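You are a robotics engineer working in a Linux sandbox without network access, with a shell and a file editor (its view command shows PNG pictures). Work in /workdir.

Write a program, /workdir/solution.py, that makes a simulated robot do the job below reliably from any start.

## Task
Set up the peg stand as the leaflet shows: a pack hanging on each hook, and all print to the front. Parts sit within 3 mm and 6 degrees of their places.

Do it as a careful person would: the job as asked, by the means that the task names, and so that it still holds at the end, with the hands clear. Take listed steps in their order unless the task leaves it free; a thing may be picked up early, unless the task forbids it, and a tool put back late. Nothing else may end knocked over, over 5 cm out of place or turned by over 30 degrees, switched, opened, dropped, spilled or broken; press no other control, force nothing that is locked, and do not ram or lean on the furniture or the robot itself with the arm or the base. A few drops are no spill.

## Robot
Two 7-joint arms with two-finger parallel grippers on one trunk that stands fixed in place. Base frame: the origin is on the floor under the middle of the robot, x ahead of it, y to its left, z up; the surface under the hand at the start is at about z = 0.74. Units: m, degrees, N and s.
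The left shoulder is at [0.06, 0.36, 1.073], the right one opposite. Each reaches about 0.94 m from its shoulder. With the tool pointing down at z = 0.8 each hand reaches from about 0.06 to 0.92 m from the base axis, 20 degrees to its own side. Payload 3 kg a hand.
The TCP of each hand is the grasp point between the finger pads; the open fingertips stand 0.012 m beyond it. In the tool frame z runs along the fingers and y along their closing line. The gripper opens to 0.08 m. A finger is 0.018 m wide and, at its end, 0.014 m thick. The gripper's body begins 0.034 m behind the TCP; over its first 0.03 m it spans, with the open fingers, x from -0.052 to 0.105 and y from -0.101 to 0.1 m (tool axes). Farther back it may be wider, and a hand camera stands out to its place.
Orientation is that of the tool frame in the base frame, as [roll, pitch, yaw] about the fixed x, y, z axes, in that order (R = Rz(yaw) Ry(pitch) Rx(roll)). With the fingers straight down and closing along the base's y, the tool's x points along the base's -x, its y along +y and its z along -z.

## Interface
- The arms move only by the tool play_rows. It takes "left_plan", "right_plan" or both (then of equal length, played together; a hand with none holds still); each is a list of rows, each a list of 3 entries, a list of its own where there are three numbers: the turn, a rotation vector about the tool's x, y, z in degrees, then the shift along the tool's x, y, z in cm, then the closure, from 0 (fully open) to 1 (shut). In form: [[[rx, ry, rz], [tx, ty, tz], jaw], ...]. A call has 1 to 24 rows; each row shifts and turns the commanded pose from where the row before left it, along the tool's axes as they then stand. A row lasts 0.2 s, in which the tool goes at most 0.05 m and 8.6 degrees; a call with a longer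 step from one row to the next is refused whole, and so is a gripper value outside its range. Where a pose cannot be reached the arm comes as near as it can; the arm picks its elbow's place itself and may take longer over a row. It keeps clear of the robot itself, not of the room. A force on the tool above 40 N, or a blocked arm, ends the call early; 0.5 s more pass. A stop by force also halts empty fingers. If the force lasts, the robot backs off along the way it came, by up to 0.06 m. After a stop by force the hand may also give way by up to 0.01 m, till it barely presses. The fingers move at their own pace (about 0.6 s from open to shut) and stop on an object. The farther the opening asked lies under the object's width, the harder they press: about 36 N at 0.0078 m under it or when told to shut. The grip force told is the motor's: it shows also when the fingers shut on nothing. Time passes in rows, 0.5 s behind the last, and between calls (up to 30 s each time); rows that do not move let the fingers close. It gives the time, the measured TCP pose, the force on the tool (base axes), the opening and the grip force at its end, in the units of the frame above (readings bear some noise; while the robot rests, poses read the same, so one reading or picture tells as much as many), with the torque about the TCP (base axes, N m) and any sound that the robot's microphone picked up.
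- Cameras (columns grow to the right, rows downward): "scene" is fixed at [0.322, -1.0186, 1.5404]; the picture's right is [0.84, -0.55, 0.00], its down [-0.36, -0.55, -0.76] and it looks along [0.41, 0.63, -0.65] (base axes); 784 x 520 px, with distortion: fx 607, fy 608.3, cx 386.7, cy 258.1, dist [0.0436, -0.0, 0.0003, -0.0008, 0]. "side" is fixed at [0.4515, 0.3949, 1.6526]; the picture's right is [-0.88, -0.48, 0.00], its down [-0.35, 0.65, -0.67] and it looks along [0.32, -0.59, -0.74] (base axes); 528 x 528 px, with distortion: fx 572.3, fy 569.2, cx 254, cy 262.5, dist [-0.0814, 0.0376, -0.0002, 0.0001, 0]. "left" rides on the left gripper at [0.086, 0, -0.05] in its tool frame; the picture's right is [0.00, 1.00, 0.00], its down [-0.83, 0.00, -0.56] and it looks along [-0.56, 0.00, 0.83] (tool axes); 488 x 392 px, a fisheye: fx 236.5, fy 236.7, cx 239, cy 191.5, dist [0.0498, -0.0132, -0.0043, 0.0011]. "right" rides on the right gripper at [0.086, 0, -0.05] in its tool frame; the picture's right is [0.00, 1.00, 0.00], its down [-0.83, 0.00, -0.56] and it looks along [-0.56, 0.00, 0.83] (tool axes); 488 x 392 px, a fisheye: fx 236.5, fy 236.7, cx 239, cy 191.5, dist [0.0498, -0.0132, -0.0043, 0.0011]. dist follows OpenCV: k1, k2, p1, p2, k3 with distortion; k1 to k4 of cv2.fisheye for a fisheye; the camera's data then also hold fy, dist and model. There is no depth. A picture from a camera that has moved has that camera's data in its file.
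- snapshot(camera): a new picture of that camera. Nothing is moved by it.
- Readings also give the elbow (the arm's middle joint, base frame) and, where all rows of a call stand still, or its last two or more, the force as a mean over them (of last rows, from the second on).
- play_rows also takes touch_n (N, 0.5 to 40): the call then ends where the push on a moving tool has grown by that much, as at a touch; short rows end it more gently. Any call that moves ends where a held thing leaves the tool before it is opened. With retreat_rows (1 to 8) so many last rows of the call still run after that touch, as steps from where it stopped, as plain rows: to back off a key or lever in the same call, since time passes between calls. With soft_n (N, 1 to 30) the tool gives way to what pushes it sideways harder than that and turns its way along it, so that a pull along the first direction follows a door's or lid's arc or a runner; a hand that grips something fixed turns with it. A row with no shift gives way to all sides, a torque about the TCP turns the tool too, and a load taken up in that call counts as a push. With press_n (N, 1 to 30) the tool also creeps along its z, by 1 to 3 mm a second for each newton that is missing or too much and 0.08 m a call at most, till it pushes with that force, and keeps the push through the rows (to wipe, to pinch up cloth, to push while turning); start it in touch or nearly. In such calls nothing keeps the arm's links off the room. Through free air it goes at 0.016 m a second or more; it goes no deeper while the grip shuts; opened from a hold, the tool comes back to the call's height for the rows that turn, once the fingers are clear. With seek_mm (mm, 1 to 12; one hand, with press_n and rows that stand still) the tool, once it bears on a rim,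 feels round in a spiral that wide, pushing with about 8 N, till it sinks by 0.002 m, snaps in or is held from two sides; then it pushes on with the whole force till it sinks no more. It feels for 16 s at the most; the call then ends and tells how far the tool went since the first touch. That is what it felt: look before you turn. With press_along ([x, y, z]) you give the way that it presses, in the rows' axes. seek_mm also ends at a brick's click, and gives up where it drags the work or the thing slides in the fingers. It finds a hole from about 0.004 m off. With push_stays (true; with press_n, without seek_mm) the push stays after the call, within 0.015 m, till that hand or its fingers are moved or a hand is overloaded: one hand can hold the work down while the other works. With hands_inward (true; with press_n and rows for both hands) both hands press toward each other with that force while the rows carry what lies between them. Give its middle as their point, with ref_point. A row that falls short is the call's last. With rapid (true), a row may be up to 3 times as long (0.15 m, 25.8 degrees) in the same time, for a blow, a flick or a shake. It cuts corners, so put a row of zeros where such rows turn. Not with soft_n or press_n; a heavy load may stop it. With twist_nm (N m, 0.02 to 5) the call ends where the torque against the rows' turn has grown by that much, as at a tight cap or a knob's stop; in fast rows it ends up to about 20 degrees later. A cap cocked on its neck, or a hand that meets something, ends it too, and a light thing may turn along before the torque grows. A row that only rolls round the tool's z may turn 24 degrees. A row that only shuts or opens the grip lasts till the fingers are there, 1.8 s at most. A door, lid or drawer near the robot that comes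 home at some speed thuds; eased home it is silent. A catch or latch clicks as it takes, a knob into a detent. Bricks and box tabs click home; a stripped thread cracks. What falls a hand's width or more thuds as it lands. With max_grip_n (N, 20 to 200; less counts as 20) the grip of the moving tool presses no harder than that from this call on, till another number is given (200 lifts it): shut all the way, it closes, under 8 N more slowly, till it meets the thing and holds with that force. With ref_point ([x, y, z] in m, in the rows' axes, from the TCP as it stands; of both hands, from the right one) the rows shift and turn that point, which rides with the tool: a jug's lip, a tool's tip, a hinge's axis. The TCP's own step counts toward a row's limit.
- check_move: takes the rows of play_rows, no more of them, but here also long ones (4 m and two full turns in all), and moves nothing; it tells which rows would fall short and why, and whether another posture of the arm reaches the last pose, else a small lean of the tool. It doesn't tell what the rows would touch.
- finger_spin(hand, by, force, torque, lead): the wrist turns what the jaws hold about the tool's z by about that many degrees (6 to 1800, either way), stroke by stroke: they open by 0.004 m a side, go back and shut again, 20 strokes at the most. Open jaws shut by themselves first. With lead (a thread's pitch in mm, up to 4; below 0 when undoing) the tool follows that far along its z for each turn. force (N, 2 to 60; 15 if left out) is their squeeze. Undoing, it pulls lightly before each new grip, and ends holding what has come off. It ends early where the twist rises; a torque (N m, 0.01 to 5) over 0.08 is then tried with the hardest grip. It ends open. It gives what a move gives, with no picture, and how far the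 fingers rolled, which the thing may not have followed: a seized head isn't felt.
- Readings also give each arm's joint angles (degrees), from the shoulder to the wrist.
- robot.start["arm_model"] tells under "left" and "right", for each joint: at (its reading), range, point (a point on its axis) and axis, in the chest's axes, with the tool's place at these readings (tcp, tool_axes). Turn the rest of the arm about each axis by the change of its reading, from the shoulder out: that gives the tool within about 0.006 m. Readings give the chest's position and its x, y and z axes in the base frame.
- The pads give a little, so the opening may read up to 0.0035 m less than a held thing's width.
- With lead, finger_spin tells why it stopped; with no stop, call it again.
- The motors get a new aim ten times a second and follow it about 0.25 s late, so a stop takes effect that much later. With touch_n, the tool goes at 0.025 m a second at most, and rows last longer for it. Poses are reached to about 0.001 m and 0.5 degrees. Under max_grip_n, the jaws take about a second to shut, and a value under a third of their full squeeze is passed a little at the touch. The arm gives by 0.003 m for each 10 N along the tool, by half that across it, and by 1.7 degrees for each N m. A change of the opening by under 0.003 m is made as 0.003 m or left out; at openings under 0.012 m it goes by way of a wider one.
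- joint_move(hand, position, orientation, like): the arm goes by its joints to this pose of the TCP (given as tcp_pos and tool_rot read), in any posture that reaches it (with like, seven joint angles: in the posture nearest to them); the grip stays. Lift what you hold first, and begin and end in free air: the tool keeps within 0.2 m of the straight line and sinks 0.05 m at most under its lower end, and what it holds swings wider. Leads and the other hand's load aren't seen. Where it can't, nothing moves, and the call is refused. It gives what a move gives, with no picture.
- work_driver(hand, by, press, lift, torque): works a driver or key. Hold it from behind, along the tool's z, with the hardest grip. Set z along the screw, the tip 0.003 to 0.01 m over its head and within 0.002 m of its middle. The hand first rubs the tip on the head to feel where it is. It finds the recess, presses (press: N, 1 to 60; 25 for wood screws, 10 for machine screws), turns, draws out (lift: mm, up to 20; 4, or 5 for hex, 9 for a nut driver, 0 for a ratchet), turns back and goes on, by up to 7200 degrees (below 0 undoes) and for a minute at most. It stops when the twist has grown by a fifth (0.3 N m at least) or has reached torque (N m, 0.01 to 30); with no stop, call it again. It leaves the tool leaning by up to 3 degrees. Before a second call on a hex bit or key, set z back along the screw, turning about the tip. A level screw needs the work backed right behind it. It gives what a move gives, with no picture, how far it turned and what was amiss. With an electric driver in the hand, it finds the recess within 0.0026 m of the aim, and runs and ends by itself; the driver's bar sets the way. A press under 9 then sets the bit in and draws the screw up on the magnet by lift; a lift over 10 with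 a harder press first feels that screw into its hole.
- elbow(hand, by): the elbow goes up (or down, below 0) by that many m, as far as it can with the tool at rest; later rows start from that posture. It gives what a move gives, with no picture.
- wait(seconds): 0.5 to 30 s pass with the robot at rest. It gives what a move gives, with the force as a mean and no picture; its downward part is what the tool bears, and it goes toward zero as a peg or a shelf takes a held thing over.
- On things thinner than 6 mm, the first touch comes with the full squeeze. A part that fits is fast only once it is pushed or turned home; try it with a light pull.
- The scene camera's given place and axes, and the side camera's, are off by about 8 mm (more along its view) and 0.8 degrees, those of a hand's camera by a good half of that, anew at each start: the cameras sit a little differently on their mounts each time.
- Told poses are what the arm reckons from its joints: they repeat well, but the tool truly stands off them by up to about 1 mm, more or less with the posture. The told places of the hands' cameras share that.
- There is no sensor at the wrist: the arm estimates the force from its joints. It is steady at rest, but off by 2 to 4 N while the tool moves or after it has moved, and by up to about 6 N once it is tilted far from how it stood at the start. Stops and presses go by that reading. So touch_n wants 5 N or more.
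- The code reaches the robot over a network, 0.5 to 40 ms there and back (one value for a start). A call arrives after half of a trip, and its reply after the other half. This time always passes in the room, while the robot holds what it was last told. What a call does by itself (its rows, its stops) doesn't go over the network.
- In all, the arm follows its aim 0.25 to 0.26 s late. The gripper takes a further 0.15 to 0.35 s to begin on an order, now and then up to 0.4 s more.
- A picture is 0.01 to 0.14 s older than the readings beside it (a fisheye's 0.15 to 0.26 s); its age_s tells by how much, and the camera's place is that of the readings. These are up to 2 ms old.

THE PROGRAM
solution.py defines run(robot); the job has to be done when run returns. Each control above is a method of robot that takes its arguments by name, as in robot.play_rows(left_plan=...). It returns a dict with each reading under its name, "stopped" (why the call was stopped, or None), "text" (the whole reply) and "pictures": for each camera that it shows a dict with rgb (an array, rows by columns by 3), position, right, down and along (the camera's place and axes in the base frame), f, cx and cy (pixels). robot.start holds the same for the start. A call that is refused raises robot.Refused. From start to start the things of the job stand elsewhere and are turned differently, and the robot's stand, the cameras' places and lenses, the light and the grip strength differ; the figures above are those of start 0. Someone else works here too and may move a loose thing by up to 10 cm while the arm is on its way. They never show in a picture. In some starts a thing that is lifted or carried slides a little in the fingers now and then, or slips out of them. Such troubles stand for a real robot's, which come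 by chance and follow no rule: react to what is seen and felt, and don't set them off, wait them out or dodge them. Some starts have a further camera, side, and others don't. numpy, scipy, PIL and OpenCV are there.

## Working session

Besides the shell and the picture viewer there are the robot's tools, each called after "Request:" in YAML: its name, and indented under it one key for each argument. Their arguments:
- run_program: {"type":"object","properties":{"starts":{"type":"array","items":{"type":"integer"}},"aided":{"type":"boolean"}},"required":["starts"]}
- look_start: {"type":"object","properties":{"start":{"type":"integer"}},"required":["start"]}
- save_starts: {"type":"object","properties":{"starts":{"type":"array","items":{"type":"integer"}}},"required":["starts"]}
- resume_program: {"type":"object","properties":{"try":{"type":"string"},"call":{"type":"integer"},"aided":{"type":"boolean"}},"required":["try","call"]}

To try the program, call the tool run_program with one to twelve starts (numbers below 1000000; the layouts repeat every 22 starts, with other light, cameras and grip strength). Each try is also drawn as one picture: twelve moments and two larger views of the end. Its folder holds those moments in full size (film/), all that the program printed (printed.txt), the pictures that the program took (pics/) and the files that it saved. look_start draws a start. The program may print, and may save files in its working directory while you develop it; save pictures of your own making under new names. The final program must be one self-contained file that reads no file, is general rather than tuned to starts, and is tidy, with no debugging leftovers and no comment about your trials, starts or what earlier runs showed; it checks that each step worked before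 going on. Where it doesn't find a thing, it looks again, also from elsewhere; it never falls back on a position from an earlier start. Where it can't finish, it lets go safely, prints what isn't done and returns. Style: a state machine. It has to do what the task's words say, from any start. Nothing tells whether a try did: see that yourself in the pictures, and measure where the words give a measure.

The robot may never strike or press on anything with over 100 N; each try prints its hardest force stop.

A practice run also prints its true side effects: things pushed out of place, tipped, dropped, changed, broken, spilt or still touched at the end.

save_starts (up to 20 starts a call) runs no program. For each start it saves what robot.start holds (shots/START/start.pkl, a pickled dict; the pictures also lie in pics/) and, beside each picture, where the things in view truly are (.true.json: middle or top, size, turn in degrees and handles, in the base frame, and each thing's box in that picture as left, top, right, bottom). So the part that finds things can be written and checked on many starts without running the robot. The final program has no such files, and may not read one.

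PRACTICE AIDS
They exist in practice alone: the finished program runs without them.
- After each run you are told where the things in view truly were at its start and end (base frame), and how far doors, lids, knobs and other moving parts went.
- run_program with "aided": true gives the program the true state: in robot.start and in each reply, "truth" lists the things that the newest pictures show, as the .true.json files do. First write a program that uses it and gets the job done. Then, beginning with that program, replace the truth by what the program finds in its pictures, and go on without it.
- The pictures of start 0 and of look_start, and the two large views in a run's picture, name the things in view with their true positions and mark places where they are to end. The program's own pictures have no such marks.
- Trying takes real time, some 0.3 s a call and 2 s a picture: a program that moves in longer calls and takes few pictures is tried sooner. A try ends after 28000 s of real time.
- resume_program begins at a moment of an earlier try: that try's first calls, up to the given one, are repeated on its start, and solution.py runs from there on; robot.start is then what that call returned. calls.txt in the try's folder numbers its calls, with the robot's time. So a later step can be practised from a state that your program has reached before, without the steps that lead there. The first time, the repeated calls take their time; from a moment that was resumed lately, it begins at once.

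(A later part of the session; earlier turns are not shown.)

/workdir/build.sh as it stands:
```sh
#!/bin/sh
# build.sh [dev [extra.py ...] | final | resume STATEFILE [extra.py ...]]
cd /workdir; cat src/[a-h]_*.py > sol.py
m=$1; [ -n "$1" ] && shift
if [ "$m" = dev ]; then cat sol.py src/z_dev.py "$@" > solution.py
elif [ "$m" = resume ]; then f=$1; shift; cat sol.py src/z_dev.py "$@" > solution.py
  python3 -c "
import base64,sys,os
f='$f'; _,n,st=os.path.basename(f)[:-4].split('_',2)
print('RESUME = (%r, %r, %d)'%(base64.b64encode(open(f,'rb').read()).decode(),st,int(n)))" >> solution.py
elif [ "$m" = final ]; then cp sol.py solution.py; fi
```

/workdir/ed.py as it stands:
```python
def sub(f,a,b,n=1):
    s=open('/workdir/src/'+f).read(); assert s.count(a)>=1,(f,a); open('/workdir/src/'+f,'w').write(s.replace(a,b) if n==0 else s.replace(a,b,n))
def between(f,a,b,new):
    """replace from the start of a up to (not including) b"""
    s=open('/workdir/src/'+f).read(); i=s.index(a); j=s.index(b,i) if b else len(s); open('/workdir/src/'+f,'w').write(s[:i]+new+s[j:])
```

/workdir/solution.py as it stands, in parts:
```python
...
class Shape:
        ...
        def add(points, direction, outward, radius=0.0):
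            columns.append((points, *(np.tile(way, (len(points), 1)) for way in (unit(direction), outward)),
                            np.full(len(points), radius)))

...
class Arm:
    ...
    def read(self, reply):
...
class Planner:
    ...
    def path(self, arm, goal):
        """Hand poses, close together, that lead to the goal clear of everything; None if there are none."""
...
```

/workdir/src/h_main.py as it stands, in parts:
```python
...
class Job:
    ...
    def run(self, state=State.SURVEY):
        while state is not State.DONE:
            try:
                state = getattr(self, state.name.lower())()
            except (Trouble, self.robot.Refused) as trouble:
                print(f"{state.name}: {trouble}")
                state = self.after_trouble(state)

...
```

```bash
cd /workdir && cat > tmp/e.py <<'EOF'
import sys; sys.path.insert(0,'/workdir')
from ed import *
sub('h_main.py', "            except (Trouble, self.robot.Refused) as trouble:\n", "            except Exception as trouble:  # a failed step, a refused call or a fit that broke down\n")
EOF
python3 tmp/e.py && ./build.sh final && python3 -c "
import ast,sys
src=open('solution.py').read(); ast.parse(src)
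import importlib.util as u
s=u.spec_from_file_location('s','solution.py'); m=u.module_from_spec(s); s.loader.exec_module(m)
print(len(src.splitlines()), max(map(len,src.splitlines())))
# undefined global names
import builtins, dis, types
def codes(c):
    yield c
    for k in c.co_consts:
        if isinstance(k, types.CodeType): yield from codes(k)
bad=set()
for c in codes(compile(src,'s','exec')):
    for i in dis.get_instructions(c):
        if i.opname=='LOAD_GLOBAL' and not hasattr(m,i.argval) and not hasattr(builtins,i.argval): bad.add((c.co_name,i.argval))
print('undefined',bad)
import re
names=[n for n in vars(m) if not n.startswith('__')]
print('unused',[n for n in names if len(re.findall(r'\b'+n+r'\b',src))<2])
defs=re.findall(r'def (\w+)',src)
print('unused defs',[n for n in defs if len(re.findall(r'\b'+n+r'\b',src))<2])
" && grep -n -i "open(\|pickle\|truth\|start [0-9]\|trial\|debug" solution.py; cat src/c_vision.py | sed -n 1,420p
```

```text
2382 120
undefined set()
unused []
unused defs ['choose', 'review', 'recover', 'give_up']
584:            trials = nudged(poses[:, None], steps, pivots)
585:            scores = self.weigh(trials.reshape(-1, 4, 4), stride)[0].reshape(len(poses), tries)
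586:            poses = trials[np.arange(len(poses)), scores.argmax(1)]
1122:            trials = [(thing.carrier.clamped(start), thing.carrier.slack(), 0.3)]
1124:            trials = [(self.settled(thing), STILL, 0.15)] + [(start, FREE, 0)] * (thing in self.parts)
1126:        for thing.pose, freedom, bonus in trials:


# ---------------------------------------------------------------- pictures

def ramp(values, zero_at, one_at):
    return np.clip((values - zero_at) / (one_at - zero_at), 0, 1)


def colour_share(colour, a, b, light):
    """How much pixels look like a colour, from red-green, blue-green and log brightness.

    All three are taken relative to the table's wood, which removes the camera's own cast.
    """
    if colour == "wood":
        return ramp(np.hypot(a, b), 0.04, 0.02) * ramp(light, -1.1, -0.8)
    if colour == "red":
        return ramp(a, 0.10, 0.18) * ramp(b - 0.27 * a, 0.045, 0.015) * ramp(b, -0.05, -0.02)
    if colour == "blue":
        return ramp(b, 0.13, 0.19) * ramp(a, -0.01, -0.04)
    if colour == "yellow":
        return ramp(b, -0.08, -0.16) * ramp(a + 0.6 * b, 0.03, 0)
    if colour == "pink":
        return ramp(a, 0.07, 0.14) * ramp(b - 0.27 * a, 0.015, 0.045)
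    if colour == "pale":
        return ramp(a, 0.005, 0.03) * ramp(a, 0.19, 0.12) * ramp(b - 0.27 * a, 0.015, 0.04)
    if colour == "title":
        return np.maximum(colour_share("pink", a, b, light), 0.8 * ramp(b - 0.27 * a, 0.02, 0.04) * ramp(a, 0, 0.03))
    if colour == "brown":
        return ramp(a, 0.02, 0.045) * ramp(a, 0.17, 0.13) * ramp(b, 0, -0.02) * ramp(b, -0.14, -0.1)
    grey = ramp(a, 0.03, 0.005) * ramp(b, 0.02, 0.04) * ramp(b, 0.17, 0.13)
    level = light - 8 * (b - 0.08)
    if colour == "dark":
        return np.maximum(grey * ramp(level, -0.35, -0.55), ramp(light, -1.0, -1.3))
    shaded, lit = grey * ramp(level, -0.7, -0.45), grey * ramp(level, -0.3, -0.05)
    if colour == "label":
        return shaded
    if colour == "paper":
        return np.maximum(lit, 0.6 * (1 - colour_share("wood", a, b, light)))
    return np.maximum(lit, 0.75 * shaded)


WHITES = {"white", "label"}


def widened(depth):
    return cv2.dilate(np.isfinite(depth).astype(np.uint8), np.ones((5, 5))) > 0


def small_pose(step):
    return pose(turn(step[3:]), step[:3])


class Camera:
    """A hand camera: its fisheye lens, its wood colour, and what is known of its mount."""

    def __init__(self, picture, hand):
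        self.focal = np.array([picture["f"], picture["fy"]])
        self.centre = np.array([picture["cx"], picture["cy"]])
        self.bend = np.array(picture["dist"], float)
        self.size = picture["rgb"].shape[1::-1]
        axes = np.array([picture["right"], picture["down"], picture["along"]]).T
        self.told_mount = inverse(hand) @ pose(turn(turn_vector(axes)), picture["position"])
        self.mount_error = np.zeros(6)
        self.mount_information = np.diag(np.array([4 * MM, 4 * MM, 7 * MM] + [0.6 * DEG] * 3) ** -2)
        self.rays = self._rays()
        self.usable = (self.rays[..., 2] > math.cos(60 * DEG)) & ((self.rays @ self.told_mount[2, :3]) > 0.26)
        self.wood = self._wood(picture["rgb"], hand @ self.told_mount)

    @property
    def mount(self):
        return self.told_mount @ small_pose(self.mount_error)

    def _stretch(self, angle):
        square = angle * angle
        k = [float(value) for value in self.bend]
        return 1 + square * (k[0] + square * (k[1] + square * (k[2] + square * k[3])))

    def _rays(self):
        flat = (np.dstack(np.meshgrid(*map(np.arange, self.size))) - self.centre) / self.focal
        angle = bent = length(flat)
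        for _ in range(8):
            angle = bent / self._stretch(angle)
        return np.dstack([unit(flat) * np.sin(angle)[..., None], np.cos(angle)])

    def _wood(self, rgb, frame):
        """The commonest colour at table height ahead of the camera."""
        rays = self.rays @ frame[:3, :3].T
        ahead = rays[..., 0] / np.maximum(-rays[..., 2], 1e-6)
        pixels = cv2.blur(rgb, (5, 5))[self.usable & (ahead > 0.35) & (ahead < 1.5)].astype(float) + 1
        shares = pixels / pixels.sum(1, keepdims=True)
        guesses = shares[::len(shares) // 60]
        warm = guesses[:, 0] - guesses[:, 2] > 0.03
        near = [length(shares - guess) < 0.012 for guess in (guesses[warm] if warm.any() else guesses)]
        return np.median(pixels[max(near, key=np.sum)], axis=0)

    def project(self, points):
        """Pixels of points in the camera's own axes."""
        off_axis = np.hypot(points[..., 0], points[..., 1]) + 1e-9
        angle = np.minimum(np.arctan2(off_axis, points[..., 2]), 1.5)
        scale = (angle * self._stretch(angle) / off_axis)[..., None]
        return points[..., :2] * scale * self.focal.astype(points.dtype) + self.centre.astype(points.dtype)

    def shows(self, points, width):
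        """Which points, given in the hand's axes, are in the picture and not behind fingers that far apart."""
        eye = self.mount[:3, 3]
        clear = finger_boxes(width).entry(eye, points.reshape(-1, 3) - eye).reshape(points.shape[:-1]) > 1
        pixels = self.project(transform(inverse(self.mount), points.reshape(-1, 3))).reshape(*clear.shape, 2)
        inside = (abs(pixels - self.centre) < 0.45 * np.array(self.size)).all(-1)
        return clear & inside & self.usable[self.index(pixels)]

    def index(self, pixels):
        """Row and column of pixels; those outside fall on the border, which is never usable."""
        whole = (pixels + 0.5).astype(int)
        return np.clip(whole[..., 1], 0, self.size[1] - 1), np.clip(whole[..., 0], 0, self.size[0] - 1)


class View:
    """One picture, with the pose of the hand that took it and boxes round the robot's parts in it."""

    def __init__(self, camera, rgb, hand, robot_parts):
        self.camera, self.hand = camera, hand
        self.error = np.zeros(6)
        self.image = cv2.GaussianBlur(rgb.astype(np.float32), (0, 0), 0.6)
        relative = cv2.GaussianBlur(self.image, (0, 0), 0.7) / camera.wood.astype(np.float32) + 0.02
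        total = relative.sum(-1)
        red, green, blue = np.moveaxis(relative, -1, 0) / total
        self.features = red - green, blue - green, np.log(total / 3)
        self.robot_parts = robot_parts
        self.shares = {}

    @property
    def frame(self):
        return self.hand @ self.camera.mount @ small_pose(self.error)

    def project(self, points):
        return self.camera.project(transform(inverse(self.frame), points))

    def share(self, colour):
        if colour not in self.shares:
            self.shares[colour] = colour_share(colour, *self.features)
        return self.shares[colour]

    def depth(self, boxes):
        """For each pixel the distance to the nearest of the boxes."""
        rays = self.camera.rays[::2, ::2]
        result = np.full(rays.shape[:2], np.inf, np.float32)
        for frame, half in zip(*boxes.at(inverse(self.frame))):
            distance, radius = length(frame[:3, 3]), length(half)
            cone = rays @ frame[:3, 3] > (math.sqrt(distance ** 2 - radius ** 2) if distance > radius else -1)
            hit = Boxes(frame[None], half[None]).entry(np.zeros(3), rays[cone])
            result[cone] = np.minimum(result[cone], hit)
        return cv2.resize(result, self.camera.size, interpolation=cv2.INTER_NEAREST)

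    def free_depth(self, boxes):
        """The same, widened a little and zero at the lens' rim; and the pixels that show the robot."""
        own = self.depth(self.robot_parts)
        depth = cv2.erode(np.minimum(self.depth(boxes), own).clip(0, 9), np.ones((3, 3)))
        depth[~self.camera.usable] = 0
        depth[:3] = depth[-3:] = depth[:, :3] = depth[:, -3:] = 0
        return depth, widened(own)


# ---------------------------------------------------------------- finding by colour

NEAREST = 0.05


class Evidence:
    """What some pictures say for and against poses of one shape among other known things."""

    def __init__(self, shape, views, others, table=None, doubt=0.2):
        """A pixel that has the right colour, but may have it from something else, counts only by doubt."""
        self.shape, self.views, self.sights = shape, views, []
        solids = Boxes.join(other.solid for other in others)
        shiny = Boxes.join(other.shape.shiny.at(other.pose) for other in others)
        for view in views:
            depth, doubtful = view.free_depth(solids)
            doubtful |= widened(view.depth(shiny))
            if table is not None:
                doubtful |= ~table.fills(view) & (depth > 5)
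            maps = []
            for colour in shape.palette:
                kin = {colour, "paper"} | (WHITES if colour in WHITES else set())
                alike = Boxes.join(other.solid for other in others if kin & set(other.shape.palette))
                taken = widened(view.depth(alike))
                value = 2 * view.share(colour) - 1
                unsure = taken | (doubtful if colour in WHITES | {"dark", "paper"} else False)
                maps.append(np.where(unsure & (value > 0), doubt * value, value))
            self.sights.append((view, np.array(maps), depth))

    def weigh(self, poses, stride=1, prints_only=False):
        """For each pose: pixels that fit less pixels that don't, and pixels in sight."""
        shape = self.shape
        chosen = abs(shape.normals[:, 0]) > 0.9 if prints_only else slice(None, None, stride)
        points, normals = shape.points[chosen].astype(np.float32), shape.normals[chosen]
        score, seen = np.zeros((2, len(poses)))
        for view, maps, depth in self.sights:
            relative = inverse(view.frame) @ poses
            local = transform(relative.astype(np.float32), points)
            distance = np.sqrt(np.einsum("nmi,nmi->nm", local, local))
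            cosine = (inverse(relative)[:, :3, 3] @ normals.T - (points * normals).sum(1)) / distance
            row, column = view.camera.index(view.camera.project(local))
            area = stride * shape.areas[chosen] * view.camera.focal.prod() * cosine / distance ** 2
            area *= (distance > NEAREST) & (distance < depth[row, column] + 3 * MM) & (cosine > 0.25 * prints_only)
            score += (area * maps[shape.colours[chosen], row, column]).sum(1)
            seen += area.sum(1)
        return score, seen

    def peaks(self, grid, count):
        """The places in a grid of points (..., 3) that have the shape's colours in most pictures."""
        total, sighted = np.zeros(grid.shape[:-1]), np.zeros(grid.shape[:-1])
        for view, maps, depth in self.sights:
            row, column = view.camera.index(view.project(grid))
            visible = length(grid - view.frame[:3, 3]) < depth[row, column]
            total += visible * maps.max(0)[row, column]
            sighted += visible
        cell = length(grid[0, 1, 0] - grid[0, 0, 0])
        blur = self.shape.radius / cell / 6
        field = ndimage.gaussian_filter(np.maximum(total / (sighted + 1), 0), (0, blur, blur))
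        tops = (field == ndimage.maximum_filter(field, (len(grid) * 2, 1 + int(6 * blur), 1 + int(6 * blur))))
        tops &= field > max(0.25 * field.max(), 0.01)
        return grid[tops][np.argsort(-field[tops])[:count]]

    def climb(self, poses, spread, rounds=10, tries=24, stride=1):
        """Improve each pose by random steps that start at this spread and shrink."""
        random = np.random.default_rng(0)
        for k in range(rounds):
            size = len(poses), tries, 6
            steps = (random.normal(size=size) * (random.random(size) < 0.6)) @ spread.T * 0.75 ** k
            steps[:, 0] = 0
            pivots = transform(poses, self.shape.middle[None])
            trials = nudged(poses[:, None], steps, pivots)
            scores = self.weigh(trials.reshape(-1, 4, 4), stride)[0].reshape(len(poses), tries)
            poses = trials[np.arange(len(poses)), scores.argmax(1)]
        return poses[np.argsort(-scores.max(1))]

    def best(self, poses, count):
        """The most telling of many poses, none much like a better one."""
        scores = np.concatenate([self.weigh(part, 3)[0] for part in np.array_split(poses, len(poses) // 500 + 1)])
        kept = []
        for candidate in poses[np.argsort(-scores)[:20 * count]]:
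            if all(angle_between(candidate, other) > 25 or length(candidate[:3, 3] - other[:3, 3]) > 0.03
                   for other in kept):
                kept.append(candidate)
        return np.array(kept[:count])

    def facing(self, frame):
        """This pose, or a flipped one if the print clearly speaks for that."""
        flipped = frame @ self.shape.flips
        score, seen = self.weigh(flipped, prints_only=True)
        score[0] += 0.05 * seen[0] + 60
        return flipped[score.argmax()]

    def header_offset(self, frame):
        """By how many mm the header lies along its length from this pose; its long edges don't tell that."""
        offsets, along = np.arange(-30, 31), np.arange(-HEADER_HALF - 30, HEADER_HALF + 30) + 0.5
        points = transform(frame, np.array(list(itertools.product([0], along, range(6, 66, 6)))) * MM)
        votes = np.zeros(len(points))
        for view, maps, depth in self.sights:
            rays = points - view.frame[:3, 3]
            across, lengthwise, _ = abs(unit(rays) @ frame[:3, :3]).T
            row, column = view.camera.index(view.project(points))
            votes += (length(rays) < depth[row, column]) * (across > 0.15 + 0.3 * lengthwise) * maps.max(0)[row, column]
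        scores = np.convolve(votes.reshape(len(along), -1).sum(1), np.ones(2 * HEADER_HALF), "valid")
        return offsets[(scores - 2 * abs(offsets)).argmax()]

    def support(self, frame):
        """From -1 to 1: how well the pixels in sight fit this pose. In shade white may look like wood."""
        score, seen = self.weigh(frame[None])
        return max(score[0] / (seen[0] + 30), -0.1 if "white" in self.shape.palette else -1)


def spread_of(across, up, tilt, yaw):
    """How uncertain a pose is (the root of its covariance), from mm and degrees."""
    return np.diag([across * MM, across * MM, up * MM, tilt * DEG, tilt * DEG, yaw * DEG])


# ---------------------------------------------------------------- measuring by edges

def nearest_edges(image, pixels, normals, reach):
    """How far along each normal the picture has an edge, and how strong that is."""
    along = np.arange(-reach - 1.5, reach + 1.51, 0.5)
    sideways = np.array([-1.5, -0.5, 0.5, 1.5])[:, None] * (normals[:, ::-1] * [1, -1])[:, None, None]
    spots = pixels[:, None, None] + along[:, None, None] * normals[:, None, None] + sideways
    spots = spots.astype(np.float32).reshape(len(pixels), -1, 2)
    profile = cv2.remap(image, spots[..., 0], spots[..., 1], cv2.INTER_CUBIC).reshape(len(pixels), -1, 4, 3).mean(2)
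    slope = length(profile[:, 2:] - profile[:, :-2])
    before, here, after = slope[:, :-2], slope[:, 1:-1], slope[:, 2:]
    merit = here * (here >= before) * (here > after) * np.exp(-(along[2:-2] / reach) ** 2)
    top = np.arange(len(pixels)), merit.argmax(1)
    fine = (before - after)[top] / np.minimum((before - 2 * here + after)[top], -1e-6) / 4
    return along[2:-2][top[1]] + np.clip(fine, -0.25, 0.25), here[top] * (merit[top] > 0)


def edge_errors(view, thing, solids, reach):
    """For a thing's edge points in sight: place, pixels per metre of shift and of thickening, error, weight."""
    shape, eye, axes = thing.shape, view.frame[:3, 3], thing.pose[:3, :3]
    points, ways = transform(thing.pose, shape.edge_points), shape.edge_ways @ axes.T
    radial = unit(np.cross(ways, points - eye)) * shape.edge_radii[:, None]
    points, outwards = points + radial, shape.edge_outwards @ axes.T + unit(radial)
    pixels = view.project(points)
    chord = view.project(points + ways * shape.spacing) - pixels
    density = np.minimum(length(chord) / 3, 1)
    keep = view.camera.usable[view.camera.index(pixels)] & (np.diff(np.cumsum(density) // 1, prepend=0) > 0)
    keep &= (pixels > 8).all(1) & (pixels < np.subtract(view.camera.size, 8)).all(1)
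    keep[keep] = solids.entry(eye, points[keep] - eye) > 0.9995
    points, pixels, normals = points[keep], pixels[keep], unit(chord[keep])[:, ::-1] * [1, -1]
    if not len(points):
        return points, points, *np.zeros((3, 0))
    error, strength = nearest_edges(view.image, pixels, normals, reach)
    gains = np.stack([((view.project(points + 1e-6 * axis) - pixels) * normals).sum(1) / 1e-6 for axis in (X, Y, Z)], 1)
    return points, gains, (gains * outwards[keep]).sum(1), error, ramp(strength, 3, 15)


def fit_edges(priors, views, others, reach=4, calibrate=False):
    """Move things ({thing: spread}) till their edges meet those in the pictures.

    Each of several pictures may be a little off its told place, and its blur may thicken or
    thin a thing. With calibrate the camera's mount is fitted too. Returns for each thing the
    share of its edge points that were met.
    """
    things, camera = list(priors), views[0].camera
    first_view = 6 * len(things) + 6
    wobble = np.repeat([0.5 * MM, 0.06 * DEG], 3) * (1 if len(views) > 1 else 1e-3)
    spreads = list(priors.values()) + [np.eye(6) * 1e-7] + [np.diag(wobble)] * len(views)
    sightings = list(itertools.product(enumerate(views), enumerate(things)))
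    spreads.append(np.eye(len(sightings)) * 0.3 * MM)
    stiffness = block_diag(*(np.linalg.inv(spread @ spread.T) for spread in spreads))
    mount = slice(first_view - 6, first_view)
    if calibrate:
        stiffness[mount, mount] = camera.mount_information
    travelled = np.zeros(len(stiffness))
    for view in views:
        view.error = np.zeros(6)
    for radius in [r for r in (8, 8, 6, 6, 4, 4, 3, 2) if r <= reach] + [2, 1.5, 1.5]:
        solids = Boxes.join(thing.solid for thing in things + [o for o in others if o not in priors])
        rows = []
        for k, ((v, view), (t, thing)) in enumerate(sightings):
            in_the_way = Boxes.join([solids, view.robot_parts])
            points, gains, thickening, error, weight = edge_errors(view, thing, in_the_way, radius)
            jacobian = np.zeros((len(points), len(stiffness)))
            jacobian[:, 6 * t:6 * t + 6] = np.hstack([gains, np.cross(points - thing.middle, gains)])
            jacobian[:, k - len(sightings)] = thickening
            eye, axes = view.frame[:3, 3], view.frame[:3, :3]
            own = slice(first_view + 6 * v, first_view + 6 * v + 6)
            jacobian[:, own] = jacobian[:, mount] = -np.hstack([gains @ axes, np.cross(points - eye, gains) @ axes])
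            rows.append((jacobian, error, weight, np.full(len(points), t)))
        jacobian, error, weight, owner = map(np.concatenate, zip(*rows))
        step = np.zeros(len(stiffness))
        for _ in range(6):
            weighted = jacobian.T * weight / (1 + ((error - jacobian @ step) / (radius / 4)) ** 2) / 0.6 ** 2
            normal = weighted @ jacobian + stiffness
            step = np.linalg.solve(normal, weighted @ error - stiffness @ travelled)
        travelled[:-len(sightings)] += step[:-len(sightings)]
        for t, thing in enumerate(things):
            thing.pose = nudged(thing.pose, step[6 * t:6 * t + 6], thing.middle)
        camera.mount_error = camera.mount_error + step[mount]
        for v, view in enumerate(views):
            view.error = view.error + step[first_view + 6 * v:first_view + 6 * v + 6]
    if calibrate:
        camera.mount_information = np.linalg.inv(np.linalg.inv(normal)[mount, mount])
    met = weight * (abs(error - jacobian @ step) < 0.8)
    return {thing: met[owner == t].sum() / ((owner == t).sum() + 5) for t, thing in enumerate(things)}


class Table:
    """The outline of the table top: the hull of the largest patch of wood seen at its height."""

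    CELL = 0.005

    def __init__(self, views):
        self.grid = np.stack(np.meshgrid([TABLE_Z], np.arange(0.2, 1.4, self.CELL), np.arange(-1.2, 0.8, self.CELL),
                                         indexing="ij"), -1)[..., [1, 2, 0]]
        votes, sighted = np.zeros((2,) + self.grid.shape[1:3])
        for view in views:
            row, column = view.camera.index(view.project(self.grid[0]))
            visible = view.free_depth(Boxes.join([]))[0][row, column] > 5
            votes += visible * view.share("wood")[row, column]
            sighted += visible
        wood = ndimage.binary_opening(votes > 0.45 * sighted + 0.1, iterations=3)
        labels, _ = ndimage.label(wood)
        patch = labels == 1 + np.bincount(labels.ravel(), minlength=2)[1:].argmax()
        inside = np.zeros(wood.shape, np.uint8)
        if patch.any():
            cv2.fillConvexPoly(inside, cv2.convexHull(np.argwhere(patch)[:, ::-1].astype(np.int32)), 1)
        self.margins = ndimage.distance_transform_edt(np.pad(inside, 1))[1:-1, 1:-1] * self.CELL

    def margin(self, points):
        """How far inside the outline points lie; zero outside."""
        cells = np.rint((points[..., :2] - self.grid[0, 0, 0, :2]) / self.CELL)
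        cells = np.clip(cells, 0, np.subtract(self.margins.shape, 1)).astype(int)
        return self.margins[cells[..., 0], cells[..., 1]]

    def fills(self, view):
        """The pixels whose rays end on the table."""
        rays, eye = view.camera.rays @ view.frame[:3, :3].T, view.frame[:3, 3]
        return self.margin(eye + rays * (eye[2] - TABLE_Z) / np.maximum(-rays[..., 2:], 1e-3)) > 0.01

    def layers(self, heights):
        """A grid of points at these heights over the table."""
        rows, columns = ndimage.find_objects((self.margins > 0).astype(int))[0]
        return self.grid[:, rows, columns] + np.multiply.outer(heights, Z)[:, None, None]


def centred(shape, turns, places):
    """The shape in each of those turns with its middle at each of those places."""
    middles = transform(turns, shape.middle[None])[:, 0]
    return np.concatenate([moved(turns, place - middles) for place in places])


def resting_poses(shape, places, floors=(TABLE_Z,), rests=None, step=15):
    """All ways in which the shape can lie on those floors with its middle over those places."""
    turned = (about(Z, np.arange(0, 360, step))[:, None] @ (shape.rests if rests is None else rests)).reshape(-1, 4, 4)
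    middles = transform(turned, shape.middle[None])[:, 0] * [1, 1, 0]
    poses = [moved(turned, [x, y, floor] - middles) for x, y, _ in places for floor in floors]
    return np.array(poses).reshape(-1, 4, 4)
```

```bash
cd /workdir && sed -i 's/\btrials\b/variants/g' src/c_vision.py src/e_scene.py && ./build.sh final && awk 'length>120' solution.py | wc -l && python3 -c "import solution" && md5sum solution.py && cp solution.py bak/final_a.py
```

```text
0
349e308160d88c8e5c57b2698d4728d0  solution.py
```

Request:
run_program:
  starts: [82,83,84,85,86,87,88,89,90,91,92,93]

```text
start 82: the program ran to its end; ended at 1589 s after 992 calls; force stops 0; side effects: ps pack yellow broken; picture: runs/027_start82/film.png
truly, at the start (base frame, m): display hook middle [0.68, 0.215, 0.785], turned -90.0 degrees; pack of hair pins middle [0.726, -0.608, 0.793], turned -96.0 degrees; display hook middle [0.68, 0.15, 0.785], turned -90.0 degrees; pack of hair ties middle [0.711, -0.36, 0.793], turned 169.0 degrees; display hook middle [0.68, 0.085, 0.785], turned -90.0 degrees; pack of hair clips middle [0.657, -0.617, 0.793], turned 57.0 degrees; header board middle [0.845, 0.18, 0.781], turned -90.0 degrees; peg stand frame middle [0.76, -0.15, 0.848], turned -90.0 degrees
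truly, at the end (base frame, m): display hook middle [0.77, -0.065, 0.899], turned -90.0 degrees; pack of hair pins middle [0.765, -0.066, 0.839], turned -90.0 degrees; display hook middle [0.77, -0.15, 0.899], turned -90.0 degrees; pack of hair ties middle [0.764, -0.15, 0.839], turned -90.0 degrees; display hook middle [0.77, -0.235, 0.9], turned -90.0 degrees; pack of hair clips middle [0.623, -0.428, 0.761], turned 151.0 degrees; header board middle [0.845, 0.18, 0.781], turned -90.0 degrees
PUT: the hook slipped out of the fingers
PUT: the hook slipped out of the fingers
PUT: the left arm was stopped: stopped in row 1 (right hand): the held thing left the tool; the commanded pose is now the measured one
RECOVER: the blue pack slipped out of the fingers
PUT: the yellow pack slipped out of the fingers
PICK: the yellow pack slipped out of the fingers
PICK: the yellow pack has moved
PICK: the fingers met something on the way to the yellow pack
PUT: the yellow pack slipped out of the fingers
PICK: the fingers didn't get hold of the yellow pack
PUT: the yellow pack slipped out of the fingers
PICK: the yellow pack has moved
PICK: the yellow pack has moved
PICK: the yellow pack has moved
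PICK: the yellow pack has moved
PICK: the yellow pack has moved
PICK: the yellow pack has moved
PICK: the yellow pack has moved
PICK: the yellow pack has moved
PICK: the yellow pack has moved
PICK: the yellow pack has moved
PICK: the yellow pack has moved
PICK: the yellow pack has moved
PICK: the yellow pack has moved
PICK: the yellow pack has moved
Not in place: yellow pack, header

start 83: the program ran to its end; ended at 575 s after 394 calls; force stops 0; side effects: none; picture: runs/027_start83/film.png
truly, at the start (base frame, m): display hook middle [0.73, 0.165, 0.785], turned -90.0 degrees; pack of hair pins middle [0.632, -0.421, 0.793], turned -75.0 degrees; display hook middle [0.73, 0.1, 0.785], turned -90.0 degrees; pack of hair ties middle [0.684, -0.517, 0.793], turned 31.0 degrees; display hook middle [0.73, 0.035, 0.785], turned -90.0 degrees; pack of hair clips middle [0.709, -0.43, 0.793], turned -101.0 degrees; header board middle [0.895, 0.13, 0.781], turned -90.0 degrees; peg stand frame middle [0.81, -0.2, 0.848], turned -90.0 degrees
truly, at the end (base frame, m): display hook middle [0.82, -0.116, 0.899], turned -90.0 degrees; pack of hair pins middle [0.815, -0.116, 0.839], turned -90.0 degrees; display hook middle [0.82, -0.2, 0.899], turned -90.0 degrees; pack of hair ties middle [0.816, -0.2, 0.839], turned -90.0 degrees; display hook middle [0.82, -0.285, 0.899], turned -90.0 degrees; pack of hair clips middle [0.815, -0.285, 0.839], turned -90.0 degrees; header board middle [0.849, -0.2, 0.975], turned -90.0 degrees
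HAND_OVER: the header slipped out of the fingers
The stand is set up.

start 84: the program ran to its end; ended at 606 s after 406 calls; force stops 0; side effects: none; picture: runs/027_start84/film.png
truly, at the start (base frame, m): display hook middle [0.68, 0.165, 0.785], turned -90.0 degrees; pack of hair pins middle [0.692, -0.505, 0.793], turned 26.0 degrees; display hook middle [0.68, 0.1, 0.785], turned -90.0 degrees; pack of hair ties middle [0.747, -0.435, 0.793], turned 84.0 degrees; display hook middle [0.68, 0.035, 0.785], turned -90.0 degrees; pack of hair clips middle [0.581, -0.336, 0.793], turned -166.0 degrees; header board middle [0.845, 0.13, 0.781], turned -90.0 degrees; peg stand frame middle [0.76, -0.2, 0.848], turned -90.0 degrees
truly, at the end (base frame, m): display hook middle [0.77, -0.116, 0.899], turned -90.0 degrees; pack of hair pins middle [0.765, -0.116, 0.839], turned -90.0 degrees; display hook middle [0.77, -0.2, 0.899], turned -90.0 degrees; pack of hair ties middle [0.765, -0.2, 0.839], turned -90.0 degrees; display hook middle [0.77, -0.284, 0.899], turned -90.0 degrees; pack of hair clips middle [0.765, -0.285, 0.839], turned -90.0 degrees; header board middle [0.8, -0.2, 0.975], turned -90.0 degrees
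The stand is set up.

start 85: the program ran to its end; ended at 554 s after 384 calls; force stops 0; side effects: none; picture: runs/027_start85/film.png
truly, at the start (base frame, m): display hook middle [0.68, 0.115, 0.785], turned -90.0 degrees; pack of hair pins middle [0.737, -0.477, 0.793], turned -23.0 degrees; display hook middle [0.68, 0.05, 0.785], turned -90.0 degrees; pack of hair ties middle [0.604, -0.609, 0.793], turned 167.0 degrees; display hook middle [0.68, -0.015, 0.785], turned -90.0 degrees; pack of hair clips middle [0.675, -0.543, 0.793], turned -53.0 degrees; header board middle [0.845, 0.08, 0.781], turned -90.0 degrees; peg stand frame middle [0.76, -0.25, 0.848], turned -90.0 degrees
truly, at the end (base frame, m): display hook middle [0.77, -0.164, 0.899], turned -90.0 degrees; pack of hair pins middle [0.764, -0.164, 0.839], turned -90.0 degrees; display hook middle [0.77, -0.249, 0.899], turned -90.0 degrees; pack of hair ties middle [0.765, -0.25, 0.839], turned -90.0 degrees; display hook middle [0.77, -0.335, 0.899], turned -90.0 degrees; pack of hair clips middle [0.766, -0.335, 0.839], turned -90.0 degrees; header board middle [0.8, -0.25, 0.975], turned -90.0 degrees
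The stand is set up.

start 86: the program ran to its end; ended at 993 s after 594 calls; force stops 1, the hardest at 40 N; side effects: none; picture: runs/027_start86/film.png
truly, at the start (base frame, m): display hook middle [0.68, 0.215, 0.785], turned -90.0 degrees; pack of hair pins middle [0.741, -0.567, 0.793], turned 63.0 degrees; display hook middle [0.68, 0.15, 0.785], turned -90.0 degrees; pack of hair ties middle [0.759, -0.429, 0.793], turned -60.0 degrees; display hook middle [0.68, 0.085, 0.785], turned -90.0 degrees; pack of hair clips middle [0.579, -0.56, 0.793], turned 25.0 degrees; header board middle [0.845, 0.18, 0.781], turned -90.0 degrees; peg stand frame middle [0.76, -0.15, 0.848], turned -90.0 degrees
truly, at the end (base frame, m): display hook middle [0.77, -0.065, 0.899], turned -90.0 degrees; pack of hair pins middle [0.765, -0.065, 0.839], turned -90.0 degrees; display hook middle [0.77, -0.15, 0.899], turned -90.0 degrees; pack of hair ties middle [0.764, -0.15, 0.839], turned -90.0 degrees; display hook middle [0.77, -0.236, 0.899], turned -90.0 degrees; pack of hair clips middle [0.765, -0.235, 0.839], turned -90.0 degrees; header board middle [0.8, -0.15, 0.975], turned -90.0 degrees
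PUT: the left arm was stopped: stopped in row 1 (right hand): the held thing left the tool; the commanded pose is now the measured one
RECOVER: the yellow pack slipped out of the fingers
PUT: the header slipped out of the fingers
HAND_OVER: the header slipped out of the fingers
The stand is set up.

start 87: the program ran to its end; ended at 547 s after 368 calls; force stops 0; side effects: none; picture: runs/027_start87/film.png
truly, at the start (base frame, m): display hook middle [0.68, 0.115, 0.785], turned -90.0 degrees; pack of hair pins middle [0.597, -0.341, 0.793], turned 137.0 degrees; display hook middle [0.68, 0.05, 0.785], turned -90.0 degrees; pack of hair ties middle [0.704, -0.606, 0.793], turned 13.0 degrees; display hook middle [0.68, -0.015, 0.785], turned -90.0 degrees; pack of hair clips middle [0.649, -0.486, 0.793], turned 163.0 degrees; header board middle [0.845, 0.08, 0.781], turned -90.0 degrees; peg stand frame middle [0.76, -0.25, 0.848], turned -90.0 degrees
truly, at the end (base frame, m): display hook middle [0.77, -0.165, 0.899], turned -90.0 degrees; pack of hair pins middle [0.764, -0.165, 0.839], turned -90.0 degrees; display hook middle [0.77, -0.25, 0.899], turned -90.0 degrees; pack of hair ties middle [0.765, -0.251, 0.839], turned -90.0 degrees; display hook middle [0.77, -0.335, 0.899], turned -90.0 degrees; pack of hair clips middle [0.765, -0.336, 0.839], turned -90.0 degrees; header board middle [0.8, -0.25, 0.975], turned -90.0 degrees
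The stand is set up.

start 88: the program ran to its end; ended at 671 s after 433 calls; force stops 0; side effects: none; picture: runs/027_start88/film.png
truly, at the start (base frame, m): display hook middle [0.68, 0.065, 0.785], turned -90.0 degrees; pack of hair pins middle [0.715, -0.726, 0.793], turned 155.0 degrees; display hook middle [0.68, 0.0, 0.785], turned -90.0 degrees; pack of hair ties middle [0.612, -0.349, 0.793], turned 72.0 degrees; display hook middle [0.68, -0.065, 0.785], turned -90.0 degrees; pack of hair clips middle [0.688, -0.574, 0.793], turned 31.0 degrees; header board middle [0.845, 0.03, 0.781], turned -90.0 degrees; peg stand frame middle [0.76, -0.3, 0.848], turned -90.0 degrees
truly, at the end (base frame, m): display hook middle [0.77, -0.216, 0.899], turned -90.0 degrees; pack of hair pins middle [0.765, -0.216, 0.839], turned -90.0 degrees; display hook middle [0.77, -0.3, 0.899], turned -90.0 degrees; pack of hair ties middle [0.764, -0.3, 0.839], turned -90.0 degrees; display hook middle [0.77, -0.384, 0.899], turned -90.0 degrees; pack of hair clips middle [0.765, -0.384, 0.839], turned -90.0 degrees; header board middle [0.8, -0.3, 0.975], turned -90.0 degrees
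PUT: the yellow pack slipped out of the fingers
The stand is set up.

start 89: the program ran to its end; ended at 567 s after 395 calls; force stops 0; side effects: none; picture: runs/027_start89/film.png
truly, at the start (base frame, m): display hook middle [0.68, 0.215, 0.785], turned -90.0 degrees; pack of hair pins middle [0.662, -0.374, 0.793], turned 126.0 degrees; display hook middle [0.68, 0.15, 0.785], turned -90.0 degrees; pack of hair ties middle [0.639, -0.136, 0.793], turned -110.0 degrees; display hook middle [0.68, 0.085, 0.785], turned -90.0 degrees; pack of hair clips middle [0.812, -0.442, 0.793], turned 36.0 degrees; header board middle [0.845, 0.18, 0.781], turned -90.0 degrees; peg stand frame middle [0.76, -0.15, 0.848], turned -90.0 degrees
truly, at the end (base frame, m): display hook middle [0.77, -0.064, 0.899], turned -90.0 degrees; pack of hair pins middle [0.765, -0.064, 0.839], turned -90.0 degrees; display hook middle [0.77, -0.15, 0.899], turned -90.0 degrees; pack of hair ties middle [0.765, -0.15, 0.839], turned -90.0 degrees; display hook middle [0.77, -0.234, 0.899], turned -90.0 degrees; pack of hair clips middle [0.767, -0.234, 0.839], turned -90.0 degrees; header board middle [0.8, -0.15, 0.975], turned -90.0 degrees
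The stand is set up.

start 90: the program ran to its end; ended at 739 s after 490 calls; force stops 0; side effects: none; picture: runs/027_start90/film.png
truly, at the start (base frame, m): display hook middle [0.68, 0.065, 0.785], turned -90.0 degrees; pack of hair pins middle [0.65, -0.561, 0.793], turned 9.0 degrees; display hook middle [0.68, 0.0, 0.785], turned -90.0 degrees; pack of hair ties middle [0.565, -0.737, 0.793], turned -123.0 degrees; display hook middle [0.68, -0.065, 0.785], turned -90.0 degrees; pack of hair clips middle [0.654, -0.625, 0.793], turned -23.0 degrees; header board middle [0.845, 0.03, 0.781], turned -90.0 degrees; peg stand frame middle [0.76, -0.3, 0.848], turned -90.0 degrees
truly, at the end (base frame, m): display hook middle [0.77, -0.214, 0.899], turned -90.0 degrees; pack of hair pins middle [0.766, -0.214, 0.839], turned -90.0 degrees; display hook middle [0.77, -0.3, 0.899], turned -90.0 degrees; pack of hair ties middle [0.765, -0.3, 0.839], turned -90.0 degrees; display hook middle [0.77, -0.385, 0.899], turned -90.0 degrees; pack of hair clips middle [0.765, -0.385, 0.839], turned -90.0 degrees; header board middle [0.8, -0.3, 0.975], turned -90.0 degrees
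PUT: the yellow pack slipped out of the fingers
PUT: the yellow pack slipped out of the fingers
PUT: the yellow pack slipped out of the fingers
PICK: the yellow pack is not where it was
PUT: the header slipped out of the fingers
The stand is set up.

start 91: the program ran to its end; ended at 537 s after 370 calls; force stops 0; side effects: none; picture: runs/027_start91/film.png
truly, at the start (base frame, m): display hook middle [0.68, 0.115, 0.785], turned -90.0 degrees; pack of hair pins middle [0.646, -0.611, 0.793], turned 96.0 degrees; display hook middle [0.68, 0.05, 0.785], turned -90.0 degrees; pack of hair ties middle [0.71, -0.507, 0.793], turned -129.0 degrees; display hook middle [0.68, -0.015, 0.785], turned -90.0 degrees; pack of hair clips middle [0.587, -0.475, 0.793], turned -23.0 degrees; header board middle [0.845, 0.08, 0.781], turned -90.0 degrees; peg stand frame middle [0.76, -0.25, 0.848], turned -90.0 degrees
truly, at the end (base frame, m): display hook middle [0.77, -0.165, 0.899], turned -90.0 degrees; pack of hair pins middle [0.765, -0.165, 0.839], turned -90.0 degrees; display hook middle [0.77, -0.25, 0.899], turned -90.0 degrees; pack of hair ties middle [0.765, -0.251, 0.839], turned -90.0 degrees; display hook middle [0.77, -0.334, 0.899], turned -90.0 degrees; pack of hair clips middle [0.764, -0.334, 0.839], turned -90.0 degrees; header board middle [0.8, -0.25, 0.975], turned -90.0 degrees
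The stand is set up.

start 92: the program ran to its end; ended at 421 s after 268 calls; force stops 0; side effects: none; picture: runs/027_start92/film.png
truly, at the start (base frame, m): display hook middle [0.68, 0.065, 0.785], turned -90.0 degrees; pack of hair pins middle [0.669, -0.555, 0.793], turned 117.0 degrees; display hook middle [0.68, 0.0, 0.785], turned -90.0 degrees; pack of hair ties middle [0.807, -0.551, 0.793], turned 17.0 degrees; display hook middle [0.68, -0.065, 0.785], turned -90.0 degrees; pack of hair clips middle [0.637, -0.329, 0.793], turned -2.0 degrees; header board middle [0.845, 0.03, 0.781], turned -90.0 degrees
truly, at the end (base frame, m): display hook middle [0.77, -0.215, 0.899], turned -90.0 degrees; pack of hair pins middle [0.765, -0.215, 0.839], turned -90.0 degrees; display hook middle [0.77, -0.3, 0.9], turned -90.0 degrees; pack of hair ties middle [0.769, -0.3, 0.807], turned -90.0 degrees; display hook middle [0.77, -0.385, 0.9], turned -90.0 degrees; pack of hair clips middle [0.637, -0.329, 0.793], turned -2.0 degrees; header board middle [0.845, 0.03, 0.781], turned -90.0 degrees
PLAN: there is no way to put the blue pack in its place
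PLAN: there is no way to put the blue pack in its place
Not in place: blue pack, yellow pack, header

start 93: the program ran to its end; ended at 647 s after 431 calls; force stops 0; side effects: none; picture: runs/027_start93/film.png
truly, at the start (base frame, m): display hook middle [0.68, 0.115, 0.785], turned -90.0 degrees; pack of hair pins middle [0.731, -0.783, 0.793], turned -157.0 degrees; display hook middle [0.68, 0.05, 0.785], turned -90.0 degrees; pack of hair ties middle [0.6, -0.489, 0.793], turned -150.0 degrees; display hook middle [0.68, -0.015, 0.785], turned -90.0 degrees; pack of hair clips middle [0.77, -0.531, 0.793], turned 116.0 degrees; header board middle [0.845, 0.08, 0.781], turned -90.0 degrees; peg stand frame middle [0.76, -0.25, 0.848], turned -90.0 degrees
truly, at the end (base frame, m): display hook middle [0.77, -0.165, 0.899], turned -90.0 degrees; pack of hair pins middle [0.766, -0.164, 0.839], turned -90.0 degrees; display hook middle [0.77, -0.25, 0.899], turned -90.0 degrees; pack of hair ties middle [0.765, -0.25, 0.839], turned -90.0 degrees; display hook middle [0.77, -0.335, 0.899], turned -90.0 degrees; pack of hair clips middle [0.765, -0.335, 0.839], turned -90.0 degrees; header board middle [0.8, -0.25, 0.975], turned -90.0 degrees
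PICK: the hook slipped out of the fingers
PICK: the red pack slipped out of the fingers
The stand is set up.
```

```bash
cd /workdir && md5sum solution.py && ls runs/027_start82 runs/027_start92 && ls runs/027_start82/pics | wc -l && tail -n 75 runs/027_start92/calls.txt | cut -c1-220
```

```text
349e308160d88c8e5c57b2698d4728d0  solution.py
runs/027_start82:
calls.txt
film
film.png
pics
printed.txt
solution.py

runs/027_start92:
calls.txt
film
film.png
pics
printed.txt
solution.py
520
194 299.0 s play_rows
195 301.5 s play_rows
196 302.2 s play_rows
197 302.2 s snapshot
198 303.0 s play_rows
199 303.0 s snapshot
200 305.0 s play_rows
201 306.1 s play_rows
202 307.7 s play_rows
203 310.6 s play_rows
204 311.3 s play_rows
205 311.4 s snapshot
206 312.1 s play_rows
207 312.1 s snapshot
208 316.4 s play_rows
209 317.6 s play_rows
210 322.2 s play_rows
211 322.9 s play_rows
212 322.9 s snapshot
213 324.8 s play_rows
214 326.7 s play_rows
215 327.4 s play_rows
216 327.4 s snapshot
217 328.9 s play_rows
218 330.5 s play_rows
219 331.2 s play_rows
220 331.2 s snapshot
221 332.7 s play_rows
222 334.6 s play_rows
223 337.4 s play_rows
224 343.3 s play_rows
225 347.2 s play_rows
226 351.7 s play_rows
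227 352.4 s play_rows
228 352.4 s snapshot
229 353.2 s play_rows
230 353.2 s snapshot
231 357.0 s play_rows
232 357.0 s snapshot
233 357.8 s play_rows
234 357.8 s snapshot
235 361.5 s play_rows
236 364.1 s play_rows
237 364.8 s play_rows
238 364.8 s snapshot
239 365.6 s play_rows
240 365.6 s snapshot
241 369.1 s play_rows
242 370.2 s play_rows
243 371.7 s play_rows
244 374.6 s play_rows
245 375.4 s play_rows
246 375.4 s snapshot
247 376.1 s play_rows
248 376.2 s snapshot
249 381.0 s play_rows
250 382.3 s play_rows
251 383.0 s play_rows
252 383.0 s snapshot
253 387.4 s play_rows
254 388.1 s play_rows
255 388.1 s snapshot
256 394.9 s play_rows
257 395.6 s play_rows
258 395.6 s snapshot
259 399.8 s play_rows
260 400.5 s play_rows
261 400.5 s snapshot
262 407.3 s play_rows
263 408.1 s play_rows
264 408.1 s snapshot
265 412.3 s play_rows
266 413.0 s play_rows
267 413.1 s snapshot
268 420.7 s play_rows
```

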